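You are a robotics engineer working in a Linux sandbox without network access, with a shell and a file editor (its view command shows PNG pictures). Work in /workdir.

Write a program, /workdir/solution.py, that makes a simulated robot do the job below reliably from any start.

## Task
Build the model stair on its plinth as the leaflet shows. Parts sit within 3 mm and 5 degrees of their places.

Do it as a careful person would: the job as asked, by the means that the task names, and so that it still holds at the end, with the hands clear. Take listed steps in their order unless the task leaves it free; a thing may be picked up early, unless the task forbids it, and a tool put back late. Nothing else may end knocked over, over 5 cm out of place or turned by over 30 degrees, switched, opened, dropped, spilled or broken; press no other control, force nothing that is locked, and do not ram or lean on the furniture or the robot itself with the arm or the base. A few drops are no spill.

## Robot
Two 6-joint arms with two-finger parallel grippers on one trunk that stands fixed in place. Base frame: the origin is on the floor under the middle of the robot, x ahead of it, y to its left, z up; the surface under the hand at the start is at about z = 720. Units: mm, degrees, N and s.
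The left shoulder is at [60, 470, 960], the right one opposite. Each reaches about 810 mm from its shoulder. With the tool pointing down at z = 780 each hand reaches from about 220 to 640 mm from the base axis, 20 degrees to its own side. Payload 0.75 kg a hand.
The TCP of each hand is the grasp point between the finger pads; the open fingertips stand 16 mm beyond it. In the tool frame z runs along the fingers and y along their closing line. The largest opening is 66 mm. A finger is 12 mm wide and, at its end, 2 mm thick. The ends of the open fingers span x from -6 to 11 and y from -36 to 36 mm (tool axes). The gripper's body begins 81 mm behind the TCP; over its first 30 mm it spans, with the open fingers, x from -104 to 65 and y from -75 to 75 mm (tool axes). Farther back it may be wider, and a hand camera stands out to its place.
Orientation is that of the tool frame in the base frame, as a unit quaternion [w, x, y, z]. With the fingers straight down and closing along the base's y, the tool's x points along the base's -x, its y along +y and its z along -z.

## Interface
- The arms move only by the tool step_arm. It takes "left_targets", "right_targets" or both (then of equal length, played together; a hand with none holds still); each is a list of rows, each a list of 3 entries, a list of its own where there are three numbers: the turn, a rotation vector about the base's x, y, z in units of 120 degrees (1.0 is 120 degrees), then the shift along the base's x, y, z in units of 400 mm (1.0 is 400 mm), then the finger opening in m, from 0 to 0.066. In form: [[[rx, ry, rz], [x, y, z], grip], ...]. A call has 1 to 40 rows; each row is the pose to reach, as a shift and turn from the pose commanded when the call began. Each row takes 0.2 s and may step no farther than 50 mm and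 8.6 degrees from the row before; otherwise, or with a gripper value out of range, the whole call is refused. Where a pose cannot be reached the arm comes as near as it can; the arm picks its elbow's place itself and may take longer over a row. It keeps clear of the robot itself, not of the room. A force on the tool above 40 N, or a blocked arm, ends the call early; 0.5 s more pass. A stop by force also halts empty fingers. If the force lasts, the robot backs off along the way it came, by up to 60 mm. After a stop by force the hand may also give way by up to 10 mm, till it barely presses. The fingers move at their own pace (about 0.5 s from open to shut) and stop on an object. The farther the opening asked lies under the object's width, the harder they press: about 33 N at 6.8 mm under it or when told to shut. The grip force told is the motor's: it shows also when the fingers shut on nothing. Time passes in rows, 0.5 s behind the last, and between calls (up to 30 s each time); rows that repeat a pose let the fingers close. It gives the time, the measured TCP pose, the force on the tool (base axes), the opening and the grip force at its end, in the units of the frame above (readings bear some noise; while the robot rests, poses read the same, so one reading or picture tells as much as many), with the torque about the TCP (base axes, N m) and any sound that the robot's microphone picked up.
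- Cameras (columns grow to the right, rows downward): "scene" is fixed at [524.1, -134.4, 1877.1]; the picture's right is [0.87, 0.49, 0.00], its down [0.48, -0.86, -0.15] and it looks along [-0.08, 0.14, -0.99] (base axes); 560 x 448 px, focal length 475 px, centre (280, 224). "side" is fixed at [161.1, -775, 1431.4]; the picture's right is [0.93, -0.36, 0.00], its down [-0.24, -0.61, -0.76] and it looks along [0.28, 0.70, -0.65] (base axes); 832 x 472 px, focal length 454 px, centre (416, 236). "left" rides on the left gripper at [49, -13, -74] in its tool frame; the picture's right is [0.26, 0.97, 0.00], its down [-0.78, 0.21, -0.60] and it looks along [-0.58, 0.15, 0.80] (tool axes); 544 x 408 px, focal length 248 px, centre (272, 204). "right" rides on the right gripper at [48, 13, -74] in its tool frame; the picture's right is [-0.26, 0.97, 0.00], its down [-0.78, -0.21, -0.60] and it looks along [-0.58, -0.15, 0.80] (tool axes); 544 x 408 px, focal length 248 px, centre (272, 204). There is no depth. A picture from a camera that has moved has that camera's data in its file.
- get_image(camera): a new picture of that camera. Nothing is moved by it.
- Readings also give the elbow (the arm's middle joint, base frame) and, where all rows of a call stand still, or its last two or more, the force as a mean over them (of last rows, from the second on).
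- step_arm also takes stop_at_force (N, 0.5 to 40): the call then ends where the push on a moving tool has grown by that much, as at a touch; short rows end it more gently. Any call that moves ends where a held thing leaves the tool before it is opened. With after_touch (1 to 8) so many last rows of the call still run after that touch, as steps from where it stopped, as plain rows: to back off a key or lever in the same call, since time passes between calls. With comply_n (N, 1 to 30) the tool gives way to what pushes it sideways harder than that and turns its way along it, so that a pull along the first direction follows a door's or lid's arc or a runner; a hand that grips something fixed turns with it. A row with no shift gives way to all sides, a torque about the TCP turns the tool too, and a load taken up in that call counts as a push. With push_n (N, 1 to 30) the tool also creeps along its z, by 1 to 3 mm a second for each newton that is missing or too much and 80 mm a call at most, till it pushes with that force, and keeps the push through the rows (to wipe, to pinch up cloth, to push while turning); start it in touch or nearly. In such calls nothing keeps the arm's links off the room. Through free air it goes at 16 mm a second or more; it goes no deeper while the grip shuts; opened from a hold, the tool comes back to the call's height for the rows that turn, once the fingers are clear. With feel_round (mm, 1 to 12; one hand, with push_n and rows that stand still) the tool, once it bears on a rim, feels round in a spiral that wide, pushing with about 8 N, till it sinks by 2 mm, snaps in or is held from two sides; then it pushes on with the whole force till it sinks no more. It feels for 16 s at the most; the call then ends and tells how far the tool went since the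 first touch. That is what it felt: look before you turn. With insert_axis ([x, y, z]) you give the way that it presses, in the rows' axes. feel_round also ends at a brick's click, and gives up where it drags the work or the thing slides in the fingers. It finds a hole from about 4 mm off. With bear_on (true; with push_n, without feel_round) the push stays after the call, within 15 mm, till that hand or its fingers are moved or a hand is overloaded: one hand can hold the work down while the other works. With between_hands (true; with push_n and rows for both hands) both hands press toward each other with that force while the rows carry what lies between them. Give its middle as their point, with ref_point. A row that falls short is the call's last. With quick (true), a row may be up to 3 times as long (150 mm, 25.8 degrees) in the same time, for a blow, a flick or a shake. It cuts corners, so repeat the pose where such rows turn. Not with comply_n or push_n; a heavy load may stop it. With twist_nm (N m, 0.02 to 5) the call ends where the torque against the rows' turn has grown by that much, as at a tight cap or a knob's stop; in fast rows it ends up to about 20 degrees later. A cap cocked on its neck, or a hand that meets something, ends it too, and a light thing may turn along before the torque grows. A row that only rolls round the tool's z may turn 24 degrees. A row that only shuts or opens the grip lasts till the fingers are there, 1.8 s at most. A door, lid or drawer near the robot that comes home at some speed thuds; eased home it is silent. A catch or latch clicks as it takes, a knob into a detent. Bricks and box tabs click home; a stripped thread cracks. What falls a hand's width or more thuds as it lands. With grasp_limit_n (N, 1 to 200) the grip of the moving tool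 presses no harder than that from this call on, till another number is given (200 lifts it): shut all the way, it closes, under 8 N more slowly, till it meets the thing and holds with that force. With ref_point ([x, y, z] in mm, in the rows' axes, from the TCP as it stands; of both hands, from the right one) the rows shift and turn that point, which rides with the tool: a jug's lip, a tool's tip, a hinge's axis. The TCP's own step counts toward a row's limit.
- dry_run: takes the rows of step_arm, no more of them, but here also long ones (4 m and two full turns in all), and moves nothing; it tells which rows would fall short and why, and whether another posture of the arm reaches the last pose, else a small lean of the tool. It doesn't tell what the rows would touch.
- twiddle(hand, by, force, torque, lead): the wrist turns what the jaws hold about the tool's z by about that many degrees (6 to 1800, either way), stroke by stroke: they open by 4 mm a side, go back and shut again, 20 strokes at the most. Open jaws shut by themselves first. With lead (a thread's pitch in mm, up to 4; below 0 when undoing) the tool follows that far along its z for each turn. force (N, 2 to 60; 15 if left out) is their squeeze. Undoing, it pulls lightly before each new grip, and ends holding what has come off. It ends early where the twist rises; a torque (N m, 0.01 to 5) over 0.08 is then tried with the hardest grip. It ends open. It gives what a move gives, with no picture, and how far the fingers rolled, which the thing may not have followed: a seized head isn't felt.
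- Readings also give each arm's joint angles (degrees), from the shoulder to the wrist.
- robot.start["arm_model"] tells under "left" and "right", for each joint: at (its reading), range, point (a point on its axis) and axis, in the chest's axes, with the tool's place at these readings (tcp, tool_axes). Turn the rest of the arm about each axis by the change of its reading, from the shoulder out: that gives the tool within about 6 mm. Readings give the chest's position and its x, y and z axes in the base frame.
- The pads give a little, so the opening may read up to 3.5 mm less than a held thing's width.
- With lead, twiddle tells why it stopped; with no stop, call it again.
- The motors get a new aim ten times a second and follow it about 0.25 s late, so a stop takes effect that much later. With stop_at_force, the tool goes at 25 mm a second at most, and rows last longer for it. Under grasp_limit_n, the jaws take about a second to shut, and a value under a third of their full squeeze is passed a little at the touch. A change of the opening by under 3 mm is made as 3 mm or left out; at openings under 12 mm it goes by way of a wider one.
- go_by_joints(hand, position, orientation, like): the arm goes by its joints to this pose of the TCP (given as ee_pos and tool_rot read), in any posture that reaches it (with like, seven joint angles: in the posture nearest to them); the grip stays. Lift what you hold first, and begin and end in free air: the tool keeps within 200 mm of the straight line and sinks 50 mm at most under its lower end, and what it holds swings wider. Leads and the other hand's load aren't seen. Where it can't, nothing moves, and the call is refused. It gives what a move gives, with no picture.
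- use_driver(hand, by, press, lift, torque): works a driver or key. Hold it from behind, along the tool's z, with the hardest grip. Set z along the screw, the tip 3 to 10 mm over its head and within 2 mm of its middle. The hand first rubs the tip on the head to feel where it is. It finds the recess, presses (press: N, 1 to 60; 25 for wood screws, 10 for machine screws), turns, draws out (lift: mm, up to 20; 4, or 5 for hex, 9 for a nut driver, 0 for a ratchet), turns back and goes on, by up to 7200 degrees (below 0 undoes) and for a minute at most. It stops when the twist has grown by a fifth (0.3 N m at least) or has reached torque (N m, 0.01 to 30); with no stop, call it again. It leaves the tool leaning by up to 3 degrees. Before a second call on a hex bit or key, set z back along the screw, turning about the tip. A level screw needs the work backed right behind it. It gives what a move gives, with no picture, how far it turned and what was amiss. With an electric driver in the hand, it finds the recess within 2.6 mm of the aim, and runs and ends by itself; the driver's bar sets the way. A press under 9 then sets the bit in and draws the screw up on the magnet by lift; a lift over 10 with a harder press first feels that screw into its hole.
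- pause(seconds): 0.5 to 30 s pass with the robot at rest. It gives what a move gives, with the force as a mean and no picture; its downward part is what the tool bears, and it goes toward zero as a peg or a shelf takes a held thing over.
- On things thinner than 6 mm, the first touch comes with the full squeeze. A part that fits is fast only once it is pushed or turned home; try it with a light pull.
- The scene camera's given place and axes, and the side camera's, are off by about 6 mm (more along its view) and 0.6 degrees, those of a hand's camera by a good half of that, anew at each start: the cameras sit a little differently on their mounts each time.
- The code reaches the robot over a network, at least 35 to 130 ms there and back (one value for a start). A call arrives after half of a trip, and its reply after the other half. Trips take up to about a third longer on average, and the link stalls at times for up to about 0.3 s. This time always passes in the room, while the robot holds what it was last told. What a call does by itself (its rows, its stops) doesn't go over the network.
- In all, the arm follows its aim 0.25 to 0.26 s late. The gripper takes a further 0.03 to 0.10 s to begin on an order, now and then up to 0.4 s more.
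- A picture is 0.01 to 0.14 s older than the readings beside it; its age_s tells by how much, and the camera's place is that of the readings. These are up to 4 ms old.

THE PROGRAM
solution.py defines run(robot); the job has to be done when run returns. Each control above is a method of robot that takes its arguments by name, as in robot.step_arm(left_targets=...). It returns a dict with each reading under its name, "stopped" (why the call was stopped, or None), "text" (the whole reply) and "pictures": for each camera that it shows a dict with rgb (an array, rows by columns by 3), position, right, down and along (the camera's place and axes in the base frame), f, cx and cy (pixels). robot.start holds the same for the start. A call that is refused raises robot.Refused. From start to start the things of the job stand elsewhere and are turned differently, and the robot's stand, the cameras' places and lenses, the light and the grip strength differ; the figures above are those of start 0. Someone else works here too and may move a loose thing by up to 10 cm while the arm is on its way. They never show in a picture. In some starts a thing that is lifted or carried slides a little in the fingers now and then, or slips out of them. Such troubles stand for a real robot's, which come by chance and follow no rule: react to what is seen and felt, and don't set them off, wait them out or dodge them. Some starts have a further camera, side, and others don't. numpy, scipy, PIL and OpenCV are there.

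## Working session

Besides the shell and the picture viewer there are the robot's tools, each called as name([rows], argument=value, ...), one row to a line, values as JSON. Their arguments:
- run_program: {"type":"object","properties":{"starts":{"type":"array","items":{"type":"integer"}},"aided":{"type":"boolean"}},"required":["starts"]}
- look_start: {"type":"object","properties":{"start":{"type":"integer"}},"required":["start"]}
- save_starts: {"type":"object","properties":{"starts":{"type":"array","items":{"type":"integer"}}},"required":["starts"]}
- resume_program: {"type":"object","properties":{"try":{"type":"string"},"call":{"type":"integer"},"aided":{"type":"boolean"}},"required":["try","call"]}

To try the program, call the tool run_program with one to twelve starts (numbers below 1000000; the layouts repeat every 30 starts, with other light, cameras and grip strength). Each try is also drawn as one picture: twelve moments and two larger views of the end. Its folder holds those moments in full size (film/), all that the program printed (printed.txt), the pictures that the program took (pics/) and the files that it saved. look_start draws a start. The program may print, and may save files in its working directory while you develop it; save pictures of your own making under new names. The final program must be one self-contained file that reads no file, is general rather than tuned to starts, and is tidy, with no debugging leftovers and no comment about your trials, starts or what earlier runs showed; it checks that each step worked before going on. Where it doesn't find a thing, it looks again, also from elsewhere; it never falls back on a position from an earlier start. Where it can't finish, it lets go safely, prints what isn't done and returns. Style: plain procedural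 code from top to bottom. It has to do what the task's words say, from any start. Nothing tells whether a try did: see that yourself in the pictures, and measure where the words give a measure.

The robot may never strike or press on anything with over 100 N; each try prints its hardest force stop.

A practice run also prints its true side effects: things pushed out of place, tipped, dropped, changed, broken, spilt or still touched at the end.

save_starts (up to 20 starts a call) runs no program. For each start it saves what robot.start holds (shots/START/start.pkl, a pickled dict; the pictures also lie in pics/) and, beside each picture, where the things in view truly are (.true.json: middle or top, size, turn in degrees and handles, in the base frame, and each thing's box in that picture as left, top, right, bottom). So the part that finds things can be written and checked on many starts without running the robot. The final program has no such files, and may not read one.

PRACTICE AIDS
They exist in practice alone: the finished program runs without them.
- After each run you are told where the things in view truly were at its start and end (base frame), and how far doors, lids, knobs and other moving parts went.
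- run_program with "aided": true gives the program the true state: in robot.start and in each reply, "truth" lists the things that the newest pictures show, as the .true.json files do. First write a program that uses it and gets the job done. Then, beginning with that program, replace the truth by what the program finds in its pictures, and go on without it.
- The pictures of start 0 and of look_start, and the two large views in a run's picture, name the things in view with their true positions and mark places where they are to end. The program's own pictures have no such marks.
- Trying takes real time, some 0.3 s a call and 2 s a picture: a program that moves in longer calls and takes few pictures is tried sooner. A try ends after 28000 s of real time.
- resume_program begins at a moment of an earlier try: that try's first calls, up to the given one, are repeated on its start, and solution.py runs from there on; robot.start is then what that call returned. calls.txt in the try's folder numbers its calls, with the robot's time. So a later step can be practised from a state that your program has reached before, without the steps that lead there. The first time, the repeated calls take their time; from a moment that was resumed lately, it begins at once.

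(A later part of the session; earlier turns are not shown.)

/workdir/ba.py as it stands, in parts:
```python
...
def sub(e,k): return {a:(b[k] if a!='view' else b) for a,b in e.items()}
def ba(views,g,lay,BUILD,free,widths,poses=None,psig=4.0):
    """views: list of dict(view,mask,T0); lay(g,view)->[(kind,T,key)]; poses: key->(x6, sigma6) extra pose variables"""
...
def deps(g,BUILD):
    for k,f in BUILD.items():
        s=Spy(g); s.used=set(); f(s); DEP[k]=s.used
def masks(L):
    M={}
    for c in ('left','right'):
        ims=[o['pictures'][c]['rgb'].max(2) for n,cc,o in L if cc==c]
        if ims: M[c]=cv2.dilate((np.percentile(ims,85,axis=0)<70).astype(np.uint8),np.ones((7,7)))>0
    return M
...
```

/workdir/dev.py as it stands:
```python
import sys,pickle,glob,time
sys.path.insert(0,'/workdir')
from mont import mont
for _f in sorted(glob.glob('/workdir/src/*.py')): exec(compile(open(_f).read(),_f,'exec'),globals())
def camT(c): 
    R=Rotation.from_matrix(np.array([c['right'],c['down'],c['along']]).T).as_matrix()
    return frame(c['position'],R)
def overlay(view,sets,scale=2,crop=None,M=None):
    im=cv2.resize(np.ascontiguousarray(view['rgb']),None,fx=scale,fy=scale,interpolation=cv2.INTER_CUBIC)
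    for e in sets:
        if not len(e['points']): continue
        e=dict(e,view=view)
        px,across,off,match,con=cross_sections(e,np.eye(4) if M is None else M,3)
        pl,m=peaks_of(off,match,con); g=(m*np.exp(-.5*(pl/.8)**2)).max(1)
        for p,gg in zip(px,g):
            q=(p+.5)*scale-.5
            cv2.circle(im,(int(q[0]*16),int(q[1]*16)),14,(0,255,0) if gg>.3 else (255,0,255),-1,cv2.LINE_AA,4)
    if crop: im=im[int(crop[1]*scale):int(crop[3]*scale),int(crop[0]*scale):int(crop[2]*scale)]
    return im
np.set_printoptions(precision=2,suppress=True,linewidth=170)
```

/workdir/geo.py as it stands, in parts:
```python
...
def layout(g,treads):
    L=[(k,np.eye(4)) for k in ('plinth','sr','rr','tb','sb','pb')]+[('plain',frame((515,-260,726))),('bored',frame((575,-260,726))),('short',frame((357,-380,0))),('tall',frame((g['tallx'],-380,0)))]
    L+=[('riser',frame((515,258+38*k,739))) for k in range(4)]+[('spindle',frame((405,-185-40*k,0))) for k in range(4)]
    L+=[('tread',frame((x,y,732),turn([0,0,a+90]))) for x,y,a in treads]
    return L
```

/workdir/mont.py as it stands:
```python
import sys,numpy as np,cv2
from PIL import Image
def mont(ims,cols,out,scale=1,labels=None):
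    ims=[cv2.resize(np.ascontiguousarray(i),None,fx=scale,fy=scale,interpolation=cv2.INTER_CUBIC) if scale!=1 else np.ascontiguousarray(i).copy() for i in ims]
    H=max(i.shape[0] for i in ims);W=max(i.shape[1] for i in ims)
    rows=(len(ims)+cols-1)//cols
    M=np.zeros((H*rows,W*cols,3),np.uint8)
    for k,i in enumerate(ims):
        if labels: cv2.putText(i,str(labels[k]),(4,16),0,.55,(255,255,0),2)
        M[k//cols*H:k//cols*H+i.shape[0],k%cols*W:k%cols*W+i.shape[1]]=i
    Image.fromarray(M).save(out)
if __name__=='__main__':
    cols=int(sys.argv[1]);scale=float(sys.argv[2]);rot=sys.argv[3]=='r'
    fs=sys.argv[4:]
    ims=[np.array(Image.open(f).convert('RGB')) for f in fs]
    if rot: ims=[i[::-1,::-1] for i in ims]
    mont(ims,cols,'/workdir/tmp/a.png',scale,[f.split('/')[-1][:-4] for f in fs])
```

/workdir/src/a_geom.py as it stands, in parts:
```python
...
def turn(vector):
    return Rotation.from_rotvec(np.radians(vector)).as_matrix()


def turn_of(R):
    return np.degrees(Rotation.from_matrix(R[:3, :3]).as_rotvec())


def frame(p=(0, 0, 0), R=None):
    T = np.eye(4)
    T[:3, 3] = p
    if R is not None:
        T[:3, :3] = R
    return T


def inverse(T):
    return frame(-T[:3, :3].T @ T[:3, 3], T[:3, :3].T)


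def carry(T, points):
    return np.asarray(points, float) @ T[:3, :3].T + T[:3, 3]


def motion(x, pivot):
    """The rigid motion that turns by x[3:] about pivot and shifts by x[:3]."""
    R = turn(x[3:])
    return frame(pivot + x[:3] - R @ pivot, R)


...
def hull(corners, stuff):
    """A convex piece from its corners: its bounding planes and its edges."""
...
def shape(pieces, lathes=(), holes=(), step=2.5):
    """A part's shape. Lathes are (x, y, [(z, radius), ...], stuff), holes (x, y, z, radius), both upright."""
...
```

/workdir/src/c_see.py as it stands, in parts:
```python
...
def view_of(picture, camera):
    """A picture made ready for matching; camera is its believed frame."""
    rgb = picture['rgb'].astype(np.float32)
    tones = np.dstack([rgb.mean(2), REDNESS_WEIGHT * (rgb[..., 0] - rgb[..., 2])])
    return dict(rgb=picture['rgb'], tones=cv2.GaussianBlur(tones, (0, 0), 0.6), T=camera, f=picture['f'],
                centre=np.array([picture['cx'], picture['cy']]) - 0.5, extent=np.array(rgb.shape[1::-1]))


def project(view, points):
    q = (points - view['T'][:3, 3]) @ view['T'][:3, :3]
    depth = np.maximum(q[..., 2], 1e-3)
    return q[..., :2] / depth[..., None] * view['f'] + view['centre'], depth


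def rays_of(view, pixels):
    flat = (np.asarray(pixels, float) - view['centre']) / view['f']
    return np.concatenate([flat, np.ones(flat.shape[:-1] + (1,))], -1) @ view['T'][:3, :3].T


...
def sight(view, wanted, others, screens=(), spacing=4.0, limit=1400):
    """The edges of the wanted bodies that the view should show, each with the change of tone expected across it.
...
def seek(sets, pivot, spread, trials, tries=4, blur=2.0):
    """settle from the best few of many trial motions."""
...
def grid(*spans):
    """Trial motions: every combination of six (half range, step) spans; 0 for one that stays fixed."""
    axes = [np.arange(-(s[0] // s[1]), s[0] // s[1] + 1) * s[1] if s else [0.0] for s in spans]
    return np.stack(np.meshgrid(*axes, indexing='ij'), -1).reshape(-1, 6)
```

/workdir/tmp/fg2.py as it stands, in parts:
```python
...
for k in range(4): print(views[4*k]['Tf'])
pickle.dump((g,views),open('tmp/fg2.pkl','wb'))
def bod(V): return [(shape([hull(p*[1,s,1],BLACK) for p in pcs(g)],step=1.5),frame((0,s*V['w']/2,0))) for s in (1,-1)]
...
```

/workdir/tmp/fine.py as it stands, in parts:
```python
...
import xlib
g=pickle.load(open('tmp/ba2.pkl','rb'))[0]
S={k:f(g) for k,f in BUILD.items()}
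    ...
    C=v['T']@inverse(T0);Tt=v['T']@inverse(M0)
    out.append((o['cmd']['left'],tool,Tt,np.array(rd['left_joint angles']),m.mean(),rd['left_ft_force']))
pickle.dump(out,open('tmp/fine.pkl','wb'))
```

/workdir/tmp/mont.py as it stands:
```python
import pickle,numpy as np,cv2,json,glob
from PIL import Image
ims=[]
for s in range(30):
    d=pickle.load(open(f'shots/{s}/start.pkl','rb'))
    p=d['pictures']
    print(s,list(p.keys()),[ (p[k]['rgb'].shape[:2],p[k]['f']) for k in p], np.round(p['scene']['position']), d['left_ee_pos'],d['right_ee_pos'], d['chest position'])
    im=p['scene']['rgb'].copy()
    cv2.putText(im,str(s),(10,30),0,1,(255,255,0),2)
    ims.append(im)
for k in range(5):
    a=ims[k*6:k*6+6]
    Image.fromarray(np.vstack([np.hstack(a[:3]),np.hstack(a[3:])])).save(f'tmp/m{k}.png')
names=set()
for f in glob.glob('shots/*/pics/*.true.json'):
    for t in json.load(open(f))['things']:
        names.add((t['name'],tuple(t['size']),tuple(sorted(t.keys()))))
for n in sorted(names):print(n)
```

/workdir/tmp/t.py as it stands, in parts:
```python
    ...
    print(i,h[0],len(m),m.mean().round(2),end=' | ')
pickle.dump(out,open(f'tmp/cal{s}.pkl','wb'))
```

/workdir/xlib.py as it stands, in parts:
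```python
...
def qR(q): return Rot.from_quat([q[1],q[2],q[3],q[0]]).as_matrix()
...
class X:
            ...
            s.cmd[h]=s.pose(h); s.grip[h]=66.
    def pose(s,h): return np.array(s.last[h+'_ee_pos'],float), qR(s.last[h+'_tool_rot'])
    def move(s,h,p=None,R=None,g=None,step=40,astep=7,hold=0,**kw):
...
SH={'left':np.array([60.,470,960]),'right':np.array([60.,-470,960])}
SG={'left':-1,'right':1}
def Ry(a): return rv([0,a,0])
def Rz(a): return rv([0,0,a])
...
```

View /workdir/tmp/a.png

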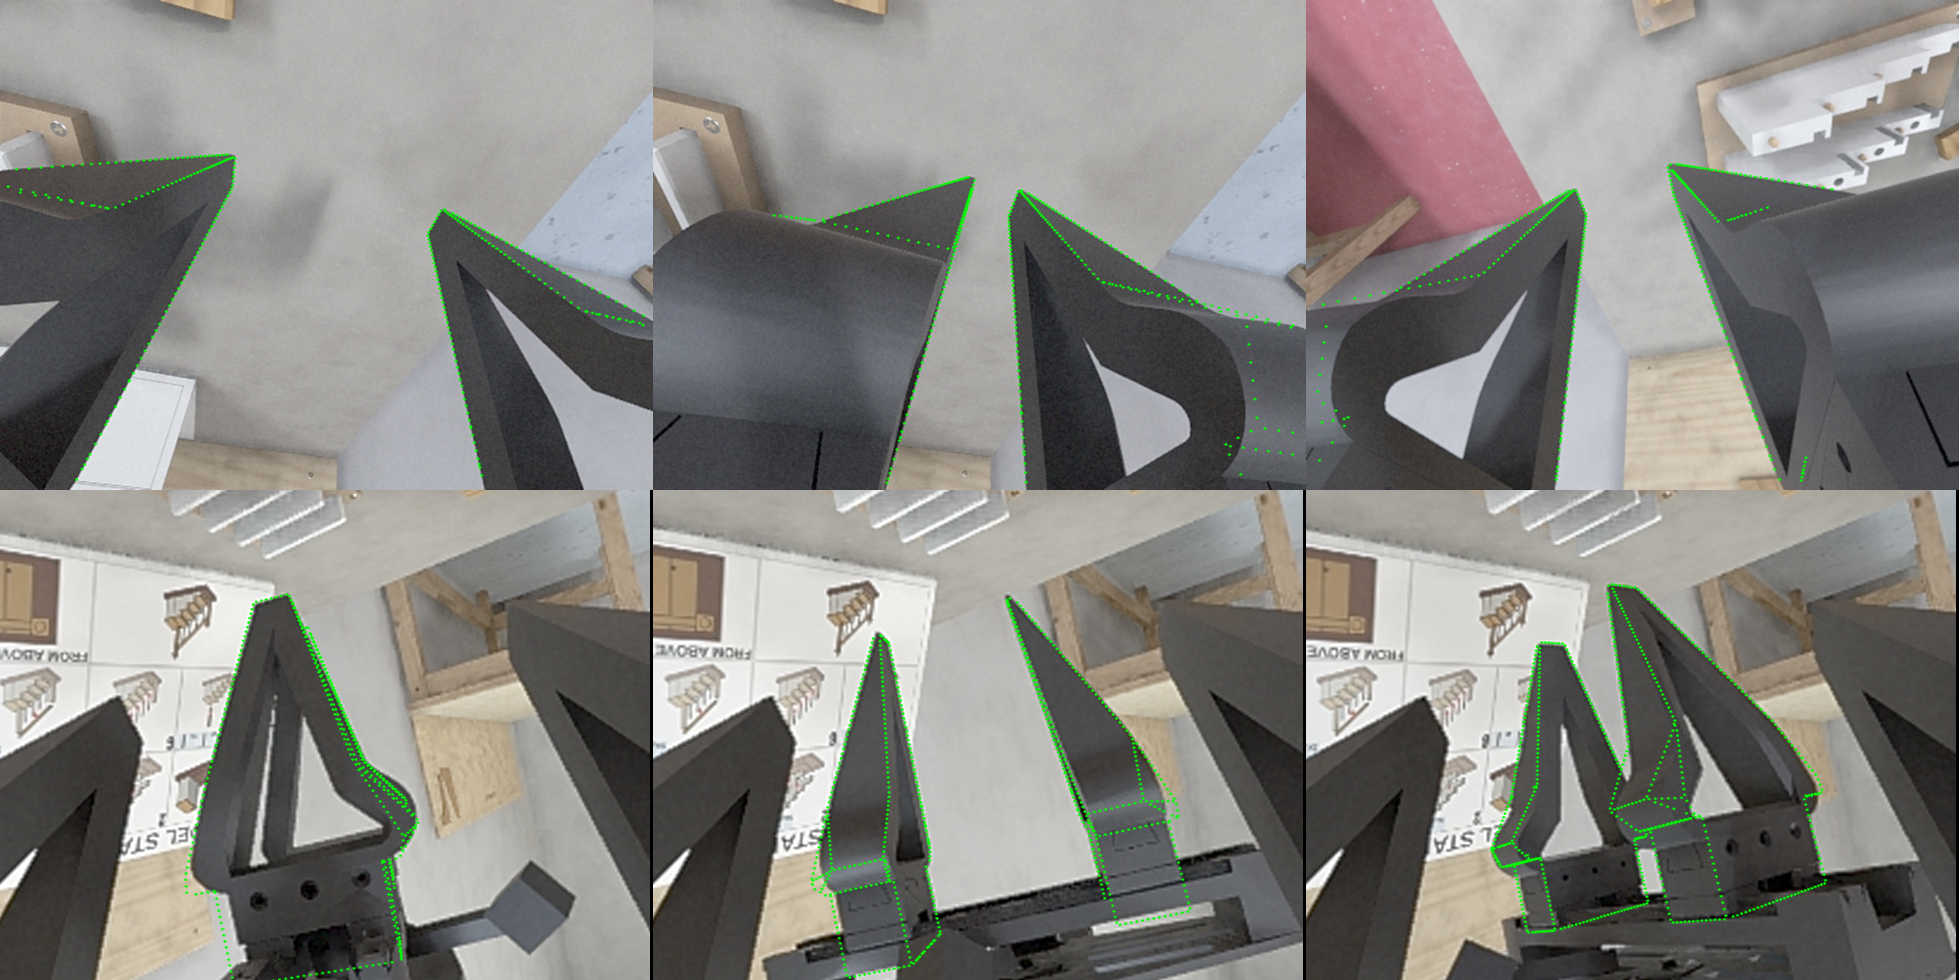

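```bash
cd /workdir; cat > tmp/t3.py <<'E'
import sys;sys.path.insert(0,'/workdir')
from dev import *
import xlib
J=[0,1,3,4,5,6]
def chain(h,q):
    s=xlib.SG[h];Rz,Ry=xlib.Rz,xlib.Ry;S=xlib.SH[h]
    R1=Rz(s*q[0]);R2=R1@Ry(q[1]);e=S+R2@[60,0,300];R3=R2@Ry(q[2]);w=e+R3@[0,0,300];R4=R3@Rz(s*q[3]);R5=R4@Ry(q[4]);R=R5@Rz(s*q[5])
    return frame(w+R[:,2]*199.7,R),[S,S,e,w,w,w],[s*EZ,R1[:,1],R1[:,1],s*R3[:,2],R4[:,1],s*R[:,2]]
def grav(h,q):
    T,P,A=chain(h,q); ms=[(0.8,(P[1]+P[2])/2,1),(0.7,(P[2]+P[3])/2,2),(0.9,carry(T,[-15,0,-125]),5)]
    return np.array([sum(m*np.cross(c-P[j],-EZ)@A[j] for m,c,k in ms if j<=k) for j in range(6)])*9.81e-3
g,views=pickle.load(open('tmp/fg2.pkl','rb'))
for si,s in enumerate((29,19)):
  D0=pickle.load(open(f'tmp/cal{s}.pkl','rb'))
  for hi,h in enumerate(('left','right')):
    M=frame((-1.4,0,0))@views[8*si+4*hi]['Tf']
    D=[d for d in D0 if d['h']==h and d['m']>.45 and d['n']>200]
    for d in D:
        rd=d['rd'];d['tool']=frame(rd[h+'_ee_pos'],xlib.qR(rd[h+'_tool_rot']));d['q']=np.array(rd[h+'_joint angles'])[J];d['g']=grav(h,d['q'])
    M0=inverse(D[0]['tool'])@D[0]['T0']; M0=motion(np.mean([gap(inverse(d['tool'])@d['T0'],M0) for d in D],0),M0[:3,3])@M0
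    W=np.array([1,1,1,4,4,4.])
    def lin(d,x):
        q=d['q'];r=np.radians(q);basis=[np.ones(6),d['g'],np.tanh(d['g']/np.array([1,.3,.2,.03,.03,.01])),np.sin(r),np.cos(r)]
        dq=sum(b*x[6*k:6*k+6] for k,b in enumerate(basis))
        T,P,A=chain(h,q+dq);T=motion(x[30:36],xlib.SH[h])@T@inverse(chain(h,q)[0])@d['T0']@inverse(M0)@motion(x[36:42],np.zeros(3))
        p=T[:3,3];Jq=np.array([np.r_[np.radians(np.cross(a,p-c)),a] for c,a in zip(P,A)]).T
        Jb=np.c_[np.eye(6)[:,:3],np.array([np.r_[np.radians(np.cross(a,p-xlib.SH[h])),a] for a in np.eye(3)]).T]
        Jt=np.kron(np.eye(2),T[:3,:3])
        return gap(d['T']@inverse(M),T)*W,np.hstack([Jq*b for b in basis]+[Jb,Jt])*W[:,None]
    print(s,h,len(D))
    for use in ([1,0,0,0,0,0,0],[1,1,0,0,0,0,0],[1,1,0,0,0,1,0],[1,1,0,0,0,1,1],[1,1,1,0,0,1,1],[1,1,1,1,1,1,1]):
        sg=np.r_[[3]*6,[.3,.3,.5,2,2,2],[.5]*6,[.5]*12,[5,5,5,.5,.5,.5],[2,2,2,.5,.5,.5]]*np.repeat(use,6)+1e-5;x=np.zeros(42)
        for it in range(5):
            r,A=zip(*[lin(d,x) for d in D]);r=np.concatenate(r);A=np.vstack(A);w=1/(.5**2+(r**2/4 if it>1 else 0*r))
            x=x+np.linalg.solve(A.T@(A*w[:,None])+np.diag(1/sg**2),A.T@(r*w)-x/sg**2)
        print(use,np.sqrt(((r.reshape(-1,6)/W)**2).mean(0)))
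        if sum(use)==4: print(x.reshape(-1,6)[[0,1,5,6]].ravel())
E
OMP_NUM_THREADS=1 python3 tmp/t3.py
```

```text
29 left 42
[1, 0, 0, 0, 0, 0, 0] [1.62 3.11 2.88 0.18 0.41 0.2 ]
[1, 1, 0, 0, 0, 0, 0] [1.06 3.09 0.96 0.34 0.42 0.15]
[1, 1, 0, 0, 0, 1, 0] [0.32 0.36 0.3  0.08 0.09 0.04]
[1, 1, 0, 0, 0, 1, 1] [0.3  0.32 0.29 0.06 0.08 0.04]
[ -0.51  -0.03   0.72   1.76  -3.49  -3.25   0.     0.01  -0.15   0.02  -0.01  -0.14 -11.57   1.3    0.57  -0.15  -0.3    0.01  -0.3    0.18   0.68   0.05  -0.05   0.03]
[1, 1, 1, 0, 0, 1, 1] [0.3  0.32 0.29 0.06 0.08 0.04]
[1, 1, 1, 1, 1, 1, 1] [0.31 0.26 0.28 0.06 0.08 0.04]
29 right 42
[1, 0, 0, 0, 0, 0, 0] [0.96 0.59 0.43 0.12 0.19 0.07]
[1, 1, 0, 0, 0, 0, 0] [0.91 0.6  0.4  0.11 0.2  0.07]
[1, 1, 0, 0, 0, 1, 0] [0.43 0.33 0.36 0.09 0.14 0.06]
[1, 1, 0, 0, 0, 1, 1] [0.33 0.23 0.37 0.05 0.1  0.04]
[ 1.08  0.07 -0.09 -3.37 -0.37  3.34  0.    0.01  0.   -0.03 -0.13  0.12 -0.97  1.72 -0.43 -0.15 -0.07  0.03 -0.18  0.2  -0.43 -0.16  0.03  0.08]
[1, 1, 1, 0, 0, 1, 1] [0.33 0.23 0.37 0.05 0.1  0.04]
[1, 1, 1, 1, 1, 1, 1] [0.32 0.2  0.31 0.05 0.09 0.03]
19 left 42
[1, 0, 0, 0, 0, 0, 0] [1.28 2.17 1.22 0.16 0.19 0.12]
[1, 1, 0, 0, 0, 0, 0] [1.27 2.04 0.86 0.19 0.23 0.1 ]
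[1, 1, 0, 0, 0, 1, 0] [0.38 0.49 0.3  0.1  0.11 0.05]
[1, 1, 0, 0, 0, 1, 1] [0.38 0.46 0.3  0.08 0.08 0.04]
[ 1.02  0.18  0.22 -3.64  1.66 -1.46  0.   -0.   -0.14  0.11  0.07 -0.23  4.16 -3.74  1.21  0.38 -0.12 -0.03 -0.26  0.07  0.98  0.08 -0.06  0.07]
[1, 1, 1, 0, 0, 1, 1] [0.38 0.46 0.3  0.08 0.08 0.04]
[1, 1, 1, 1, 1, 1, 1] [0.36 0.41 0.29 0.08 0.08 0.04]
19 right 42
[1, 0, 0, 0, 0, 0, 0] [1.63 1.07 0.8  0.18 0.31 0.13]
[1, 1, 0, 0, 0, 0, 0] [1.34 1.09 0.57 0.17 0.3  0.11]
[1, 1, 0, 0, 0, 1, 0] [0.44 0.37 0.39 0.11 0.14 0.06]
[1, 1, 0, 0, 0, 1, 1] [0.39 0.25 0.35 0.05 0.09 0.03]
[ 0.61  0.03 -0.25 -2.05 -1.31  1.94  0.    0.   -0.05 -0.07 -0.08 -0.02 -6.25  2.32 -1.31 -0.14  0.14  0.02 -0.17 -0.17 -0.38 -0.18 -0.07  0.03]
[1, 1, 1, 0, 0, 1, 1] [0.39 0.25 0.35 0.05 0.09 0.03]
[1, 1, 1, 1, 1, 1, 1] [0.37 0.24 0.33 0.05 0.09 0.03]
```

```bash
cd /workdir; python3 - <<'E'
from dev import *
L=pickle.load(open('runs/008_start0/log.pkl','rb'))
def c(i,x,y,w=50,s=6,L=L):
    im=L[i][2]['pictures'][L[i][1]]['rgb'][y-w:y+w,x-w:x+w][::-1,::-1]
    return cv2.resize((255*(im/255.)**.8).astype(np.uint8),None,fx=s,fy=s,interpolation=cv2.INTER_LANCZOS4)
ims=[c(3,243,190,37,6),c(5,262,205,37,6),c(10,268,188,37,6),c(8,278,190,37,6),c(2,375,255,37,6),c(9,275,190,37,6),c(3,368,228,37,6),c(6,275,195,37,6)]
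mont(ims,4,'tmp/a.png')
ims=[cv2.resize(L[i][2]['pictures']['right']['rgb'][90:330,170:400][::-1,::-1],None,fx=2.8,fy=2.8,interpolation=cv2.INTER_LANCZOS4) for i in (18,19,20)]
mont(ims,3,'tmp/b.png')
E
```

```text
(no output)
```

View /workdir/tmp/a.png

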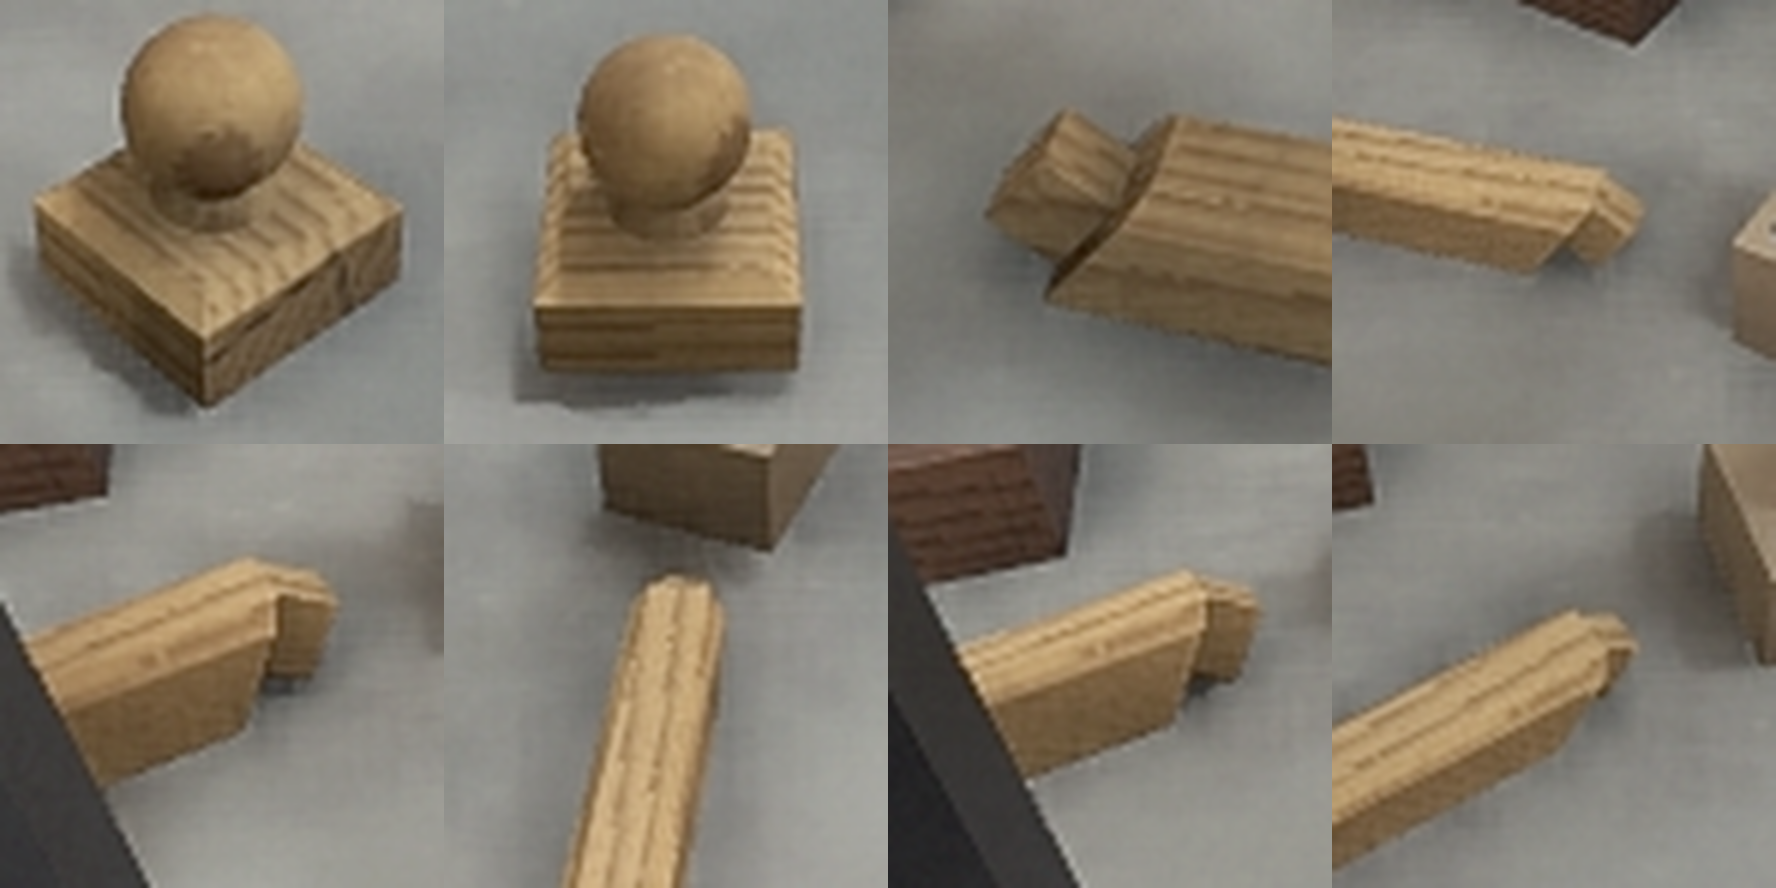

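View /workdir/tmp/b.png

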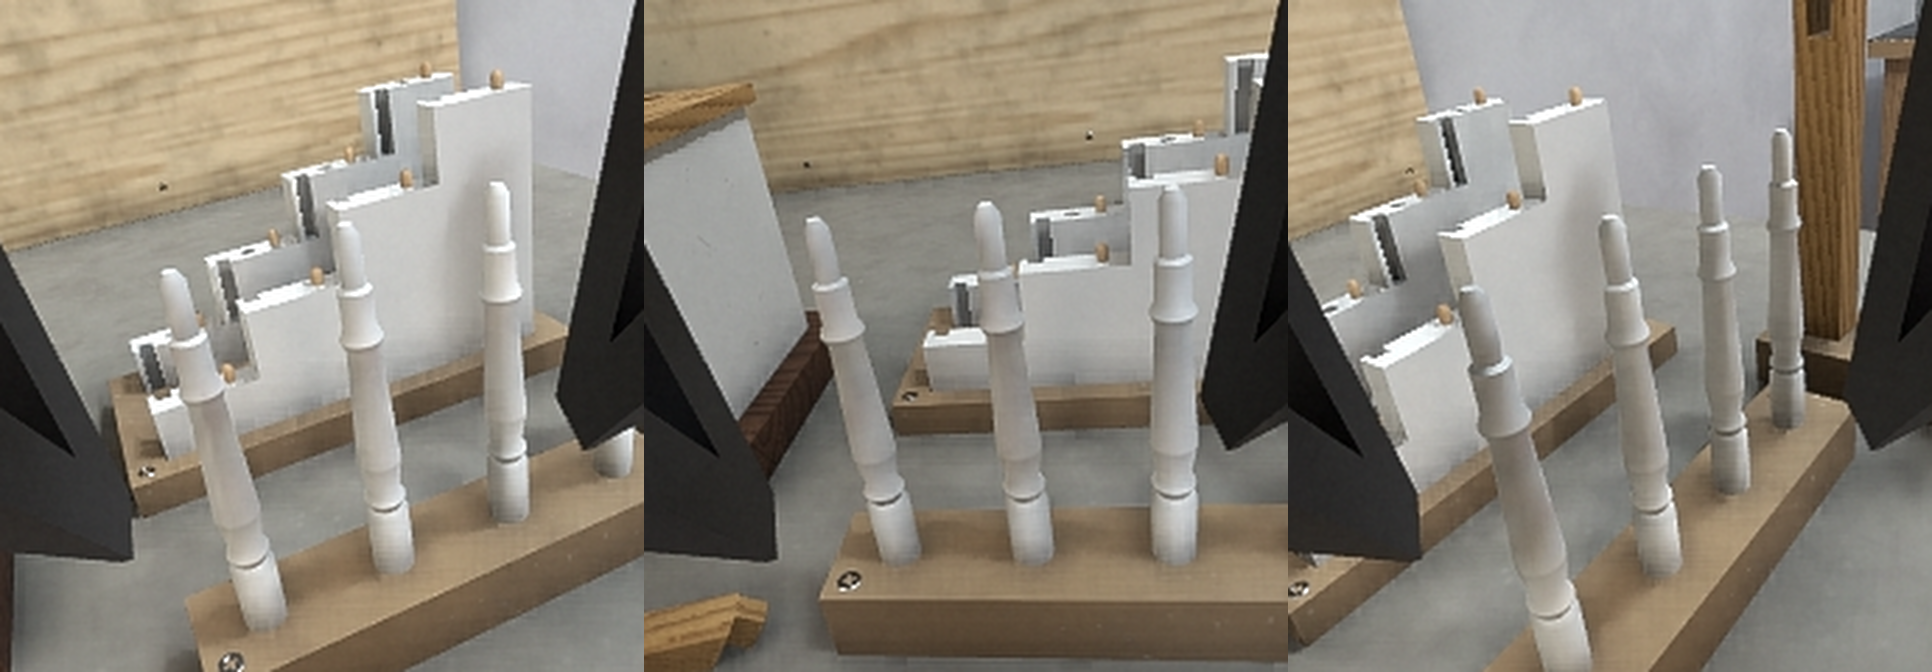

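```bash
cd /workdir; cat > tmp/ba3.py <<'E'
import sys;sys.path.insert(0,'/workdir')
from ba import *
import geo
g=pickle.load(open('tmp/ba2.pkl','rb'))[0]
SL=np.arctan2(30,44)
def rail(g):
    c,s=np.cos(SL),np.sin(SL)
    sec=[(sx*x,z) for sx in (1,-1) for x,z in ((g['hw'],0),(g['hw'],g['h1']),(g['hw2'],g['h2']))]
    body=hull([(x,e*g['hl']-z*np.tan(SL),z) for x,z in sec for e in (1,-1)],OAK)
    up=np.array([0,-s,c]);fw=np.array([0,c,s])
    lo=hull([np.array([x,g['hl'],0])+fw*a+up*b for x in (g['tnw'],-g['tnw']) for a in (-1,g['tn1']) for b in (g['ta1'],g['tb1'])],OAK)
    hi=hull([np.array([x,-g['hl'],0])-fw*a+up*b for x in (g['tnw'],-g['tnw']) for a in (-1,g['tn2']) for b in (g['ta2'],g['tb2'])],OAK)
    return shape([body,lo,hi],step=1.5)
def cap(g):
    sq=lambda w,z:[(x,y,z) for x in (w,-w) for y in (w,-w)]
    ball=[(g['bz']+g['cr']*np.sin(a),g['cr']*np.cos(a)) for a in np.radians(np.linspace(-60,85,11))]
    return shape([hull(sq(g['cw'],g['c0'])+sq(g['cw'],g['c1'])+sq(g['cw2'],g['c2']),OAK)],[(0,0,[(g['c2'],g['nr']),(g['c2']+2,g['nr'])],OAK),(0,0,ball,OAK)],step=1.2)
g.update(hw=8,hw2=4.5,h1=13,h2=17,hl=117,tnw=4,tn1=8,tn2=8,ta1=2,tb1=14,ta2=6,tb2=19,cw=13,c0=0,c1=9,c2=12,cw2=7,nr=5,bz=23,cr=8)
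Z=[743.5,761,765,771,779,812,817,820,831,831.3,844,848];R=[5.8,5.8,4.8,5,6,4.2,5,4.2,4.2,3,3,1.8]
for i,(z,r) in enumerate(zip(Z,R)): g[f'z{i}']=z;g[f'r{i}']=r
BUILD=dict(geo.BUILD,rail=rail,cap=cap,spindle=lambda g:shape([],[(0,0,[(g[f'z{i}'],g[f'r{i}']) for i in range(12)],WHITE)],step=1.5))
base=lambda g:layout(g,[(340,444,-86),(345,366,-84),(350,278,-103),(352,190,-90)])
L=pickle.load(open('runs/008_start0/log.pkl','rb'));M=masks(L[:35]);S={k:f(g) for k,f in BUILD.items()}
views=[]
for i in list(range(1,21)):
    p=L[i][2]['pictures']['right'];v=view_of(p,camT(p));B=[(S[k],T) for k,T in base(g)];piv=v['T'][:3,3]-30*v['T'][:3,2]
    e=sight(v,B,[]);px=project(v,e['points'])[0].round().astype(int);e=sub(e,~M['right'][px[:,1],px[:,0]])
    x,c,m=seek([e],piv,np.diag([8,8,8,4,4,4])**2,grid(0,0,0,(6,.7),(6,.7),(6,1)));v['T']=inverse(motion(x,piv))@v['T']
    if m.mean()>.4 and len(m)>150: views.append(dict(view=v,mask=M['right'],T0=v['T'],i=i))
print([V['i'] for V in views])
B=[(S[k],T) for k,T in base(g)];P={}
for key,k,T,tr in (('rail','rail',frame((357,-18,720),turn([0,0,16])),grid((8,2),(12,2),0,0,0,(2,1))),('cap','cap',frame((310,-188,720)),grid((14,2),(14,2),0,0,0,(45,6)))):
    E=[]
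    for V in views:
        e=sight(V['view'],[(S[k],T)],B);px=project(V['view'],e['points'])[0].round().astype(int);E.append(sub(e,~V['mask'][px[:,1],px[:,0]]))
    x,c,m=seek(E,T[:3,3],np.diag([20,20,.01,.01,.01,50])**2,tr);P[key]=motion(x,T[:3,3])@T;print(key,x,m.mean())
lay=lambda g,V:[(k,T,None) for k,T in base(g)]+[('rail',P['rail'],'rail'),('cap',P['cap'],'cap')]
deps(g,BUILD);sg=np.array([9,9,.01,.01,.01,9.]);poses={k:(np.zeros(6),sg) for k in P}
free='hw hw2 h1 h2 hl tnw tn1 tn2 ta1 tb1 ta2 tb2 cw c0 c1 c2 cw2 nr bz cr'.split()+[f'r{i}' for i in range(12)]+['z10','z11']
import ba as BA;BA.INTR=1e4
g=ba(views,g,lay,BUILD,free,[3,2.5,2,1.5,1.2,1,.8,.8],poses,psig=2.)
for k in P: P[k]=motion(poses[k][0],P[k][:3,3])@P[k];print(P[k][:3,3],turn_of(P[k]))
pickle.dump((g,views,P),open('tmp/ba3.pkl','wb'))
W={V['i']:V for V in views}
def c(i,x,y,w=37,s=6): return overlay(W[i]['view'],[W[i]['e']],s,(x-w,y-w,x+w,y+w))[::-1,::-1]
mont([c(*a) for a in [(3,243,190),(5,262,205),(10,268,188),(8,278,190),(2,375,255),(9,275,190),(19,272,240),(19,272,170)] if a[0] in W],4,'tmp/a.png')
E
time OMP_NUM_THREADS=1 python3 tmp/ba3.py
```

```text
[2, 3, 4, 5, 6, 7, 8, 9, 10, 11, 12, 13, 14, 15, 16, 17, 18, 19, 20]
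rail [-1.47  5.15 -0.    0.    0.    0.34] 0.6349268299901868
cap [ -9.05 -16.36   0.     0.     0.    21.67] 0.2975142584036149
3 0.731 0.65 248.19998840643404 [271.5 203.5]
2.5 0.733 0.65 248.1999796070025 [271.5 203.5]
2 0.725 0.64 248.19995152480107 [271.5 203.5]
1.5 0.731 0.63 248.19984789293966 [271.5 203.5]
1.2 0.715 0.61 248.1997248367535 [271.5 203.5]
1 0.702 0.6 248.19959482150085 [271.5 203.5]
0.8 0.677 0.57 248.19942019865246 [271.5 203.5]
0.8 0.675 0.57 248.19922410352032 [271.5 203.5]
hw=7.6(0.1) hw2=8.1(0.0) h1=13.0(1.0) h2=13.6(0.1) hl=116.9(0.1) tnw=4.0(0.1) tn1=9.1(0.2) tn2=8.3(0.3) ta1=1.7(0.4) tb1=13.2(0.3) ta2=6.7(0.4) tb2=19.3(0.2) cw=14.4(0.0) c0=0.1(0.2) c1=10.4(0.2) c2=15.6(0.2) cw2=8.7(0.1) nr=6.6(0.5) bz=24.1(0.3) cr=9.5(0.1) r0=6.0(0.2) r1=6.1(0.1) r2=4.9(0.5) r3=5.5(0.3) r4=6.2(0.1) r5=4.5(0.1) r6=4.9(0.5) r7=4.8(0.2) r8=4.1(0.2) r9=3.7(0.2) r10=2.9(0.2) r11=2.0(0.7) z10=844.1(1.0) z11=848.1(1.0)
[355.36 -13.4  720.  ] [ 0.   -0.   16.37]
[ 302.61 -205.07  720.  ] [ 0.    0.   22.26]
real	0m26.986s
user	0m26.788s
sys	0m0.473s
```

View /workdir/tmp/a.png

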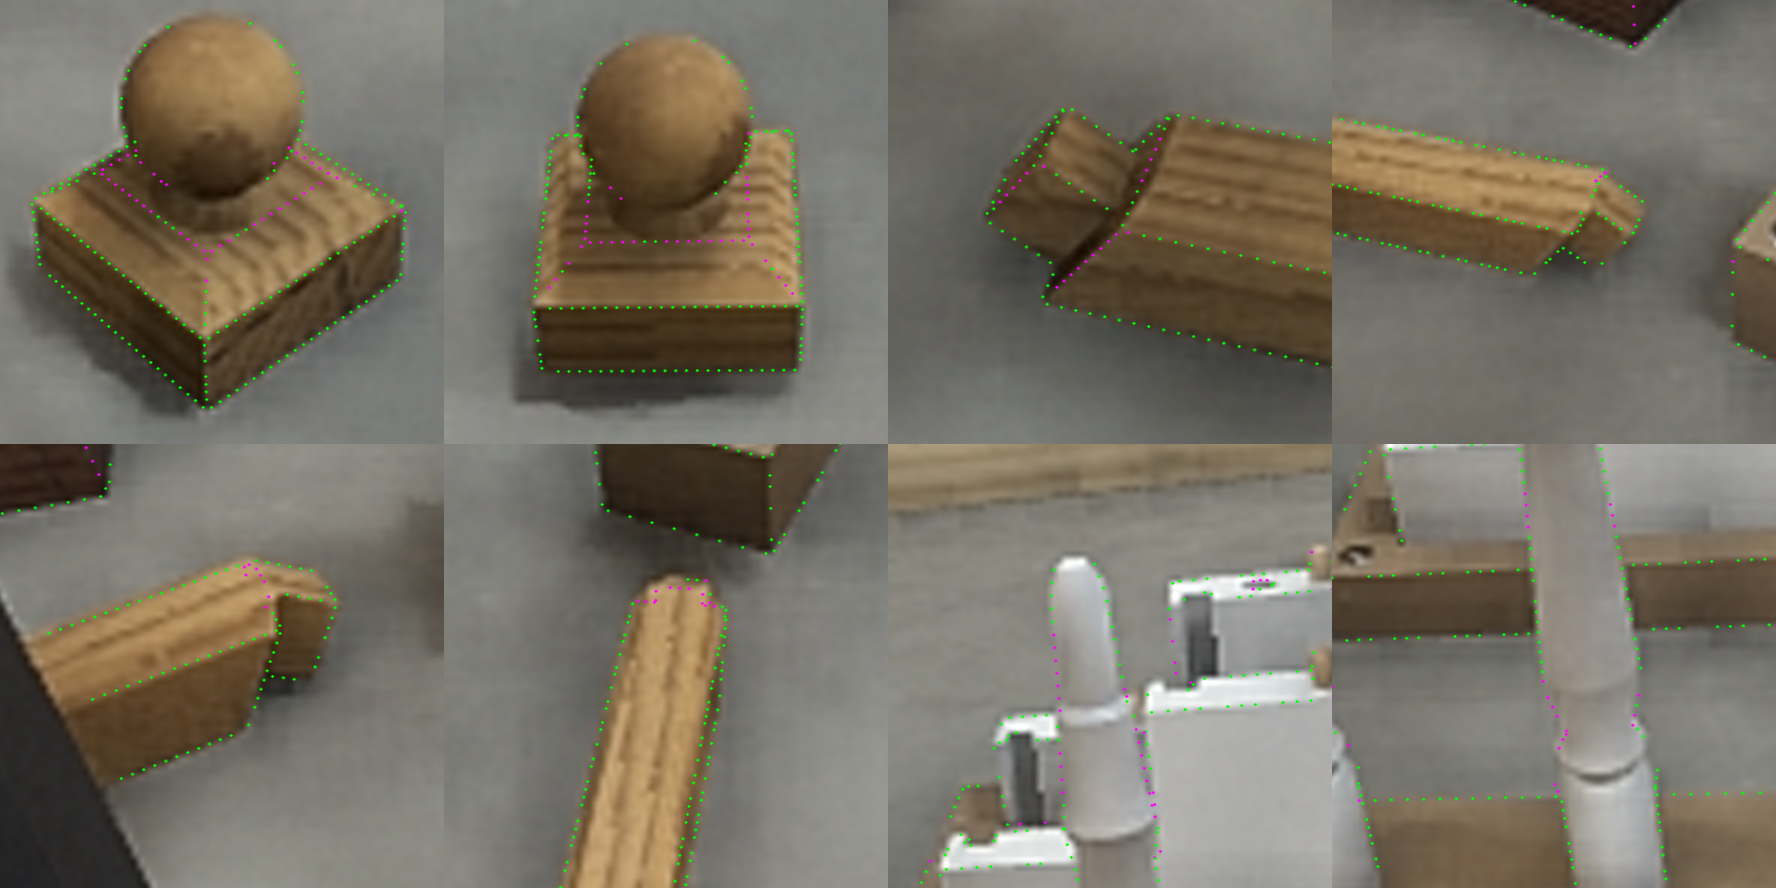

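```bash
cd /workdir; cat > tmp/top.py <<'E'
import sys;sys.path.insert(0,'/workdir')
from dev import *
import json
ims=[]
for s in range(30):
    S=pickle.load(open(f'shots/{s}/start.pkl','rb'));p=S['pictures']['scene'];v=view_of(p,camT(p))
    th=sum([json.load(open(f))['things'] for f in glob.glob(f'shots/{s}/pics/*.true.json')],[])
    c=[t['centre'] for t in th if t['name']=='bored string'] ; c2=[t['centre'] for t in th if t['name']=='short newel post']
    o=np.array(c[0])-[60,-309,70] if c else np.array(c2[0])-[-158,-429,84]
    X,Y=np.meshgrid(np.arange(420,-440,-4.),np.arange(650,-700,-4.),indexing='ij')
    px=project(v,np.dstack([X,Y,0*X])+o)[0].astype(np.float32)
    im=cv2.remap(p['rgb'],px,None,cv2.INTER_LINEAR)
    for x in (-200,0,200): cv2.line(im,(0,(420-x)//4),(8,(420-x)//4),(255,255,0))
    ims.append(im)
mont(ims,6,'tmp/a.png',1,list(range(30)))
S=pickle.load(open(f'shots/0/start.pkl','rb'));p=S['pictures']['scene'];v=view_of(p,camT(p));o=v['T'][:3,3]
for px,z in (((45,660),833),((455,0),833),((140,638),720),((490,0),720)):
    r=rays_of(v,[np.array(px)/1.6])[0];print(o+r*(z-o[2])/r[2])
E
python3 tmp/top.py
```

```text
[ 181.18 -599.18  833.  ]
[187.68 487.98 833.  ]
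[ 247.61 -556.24  720.  ]
[202.06 583.88 720.  ]
```

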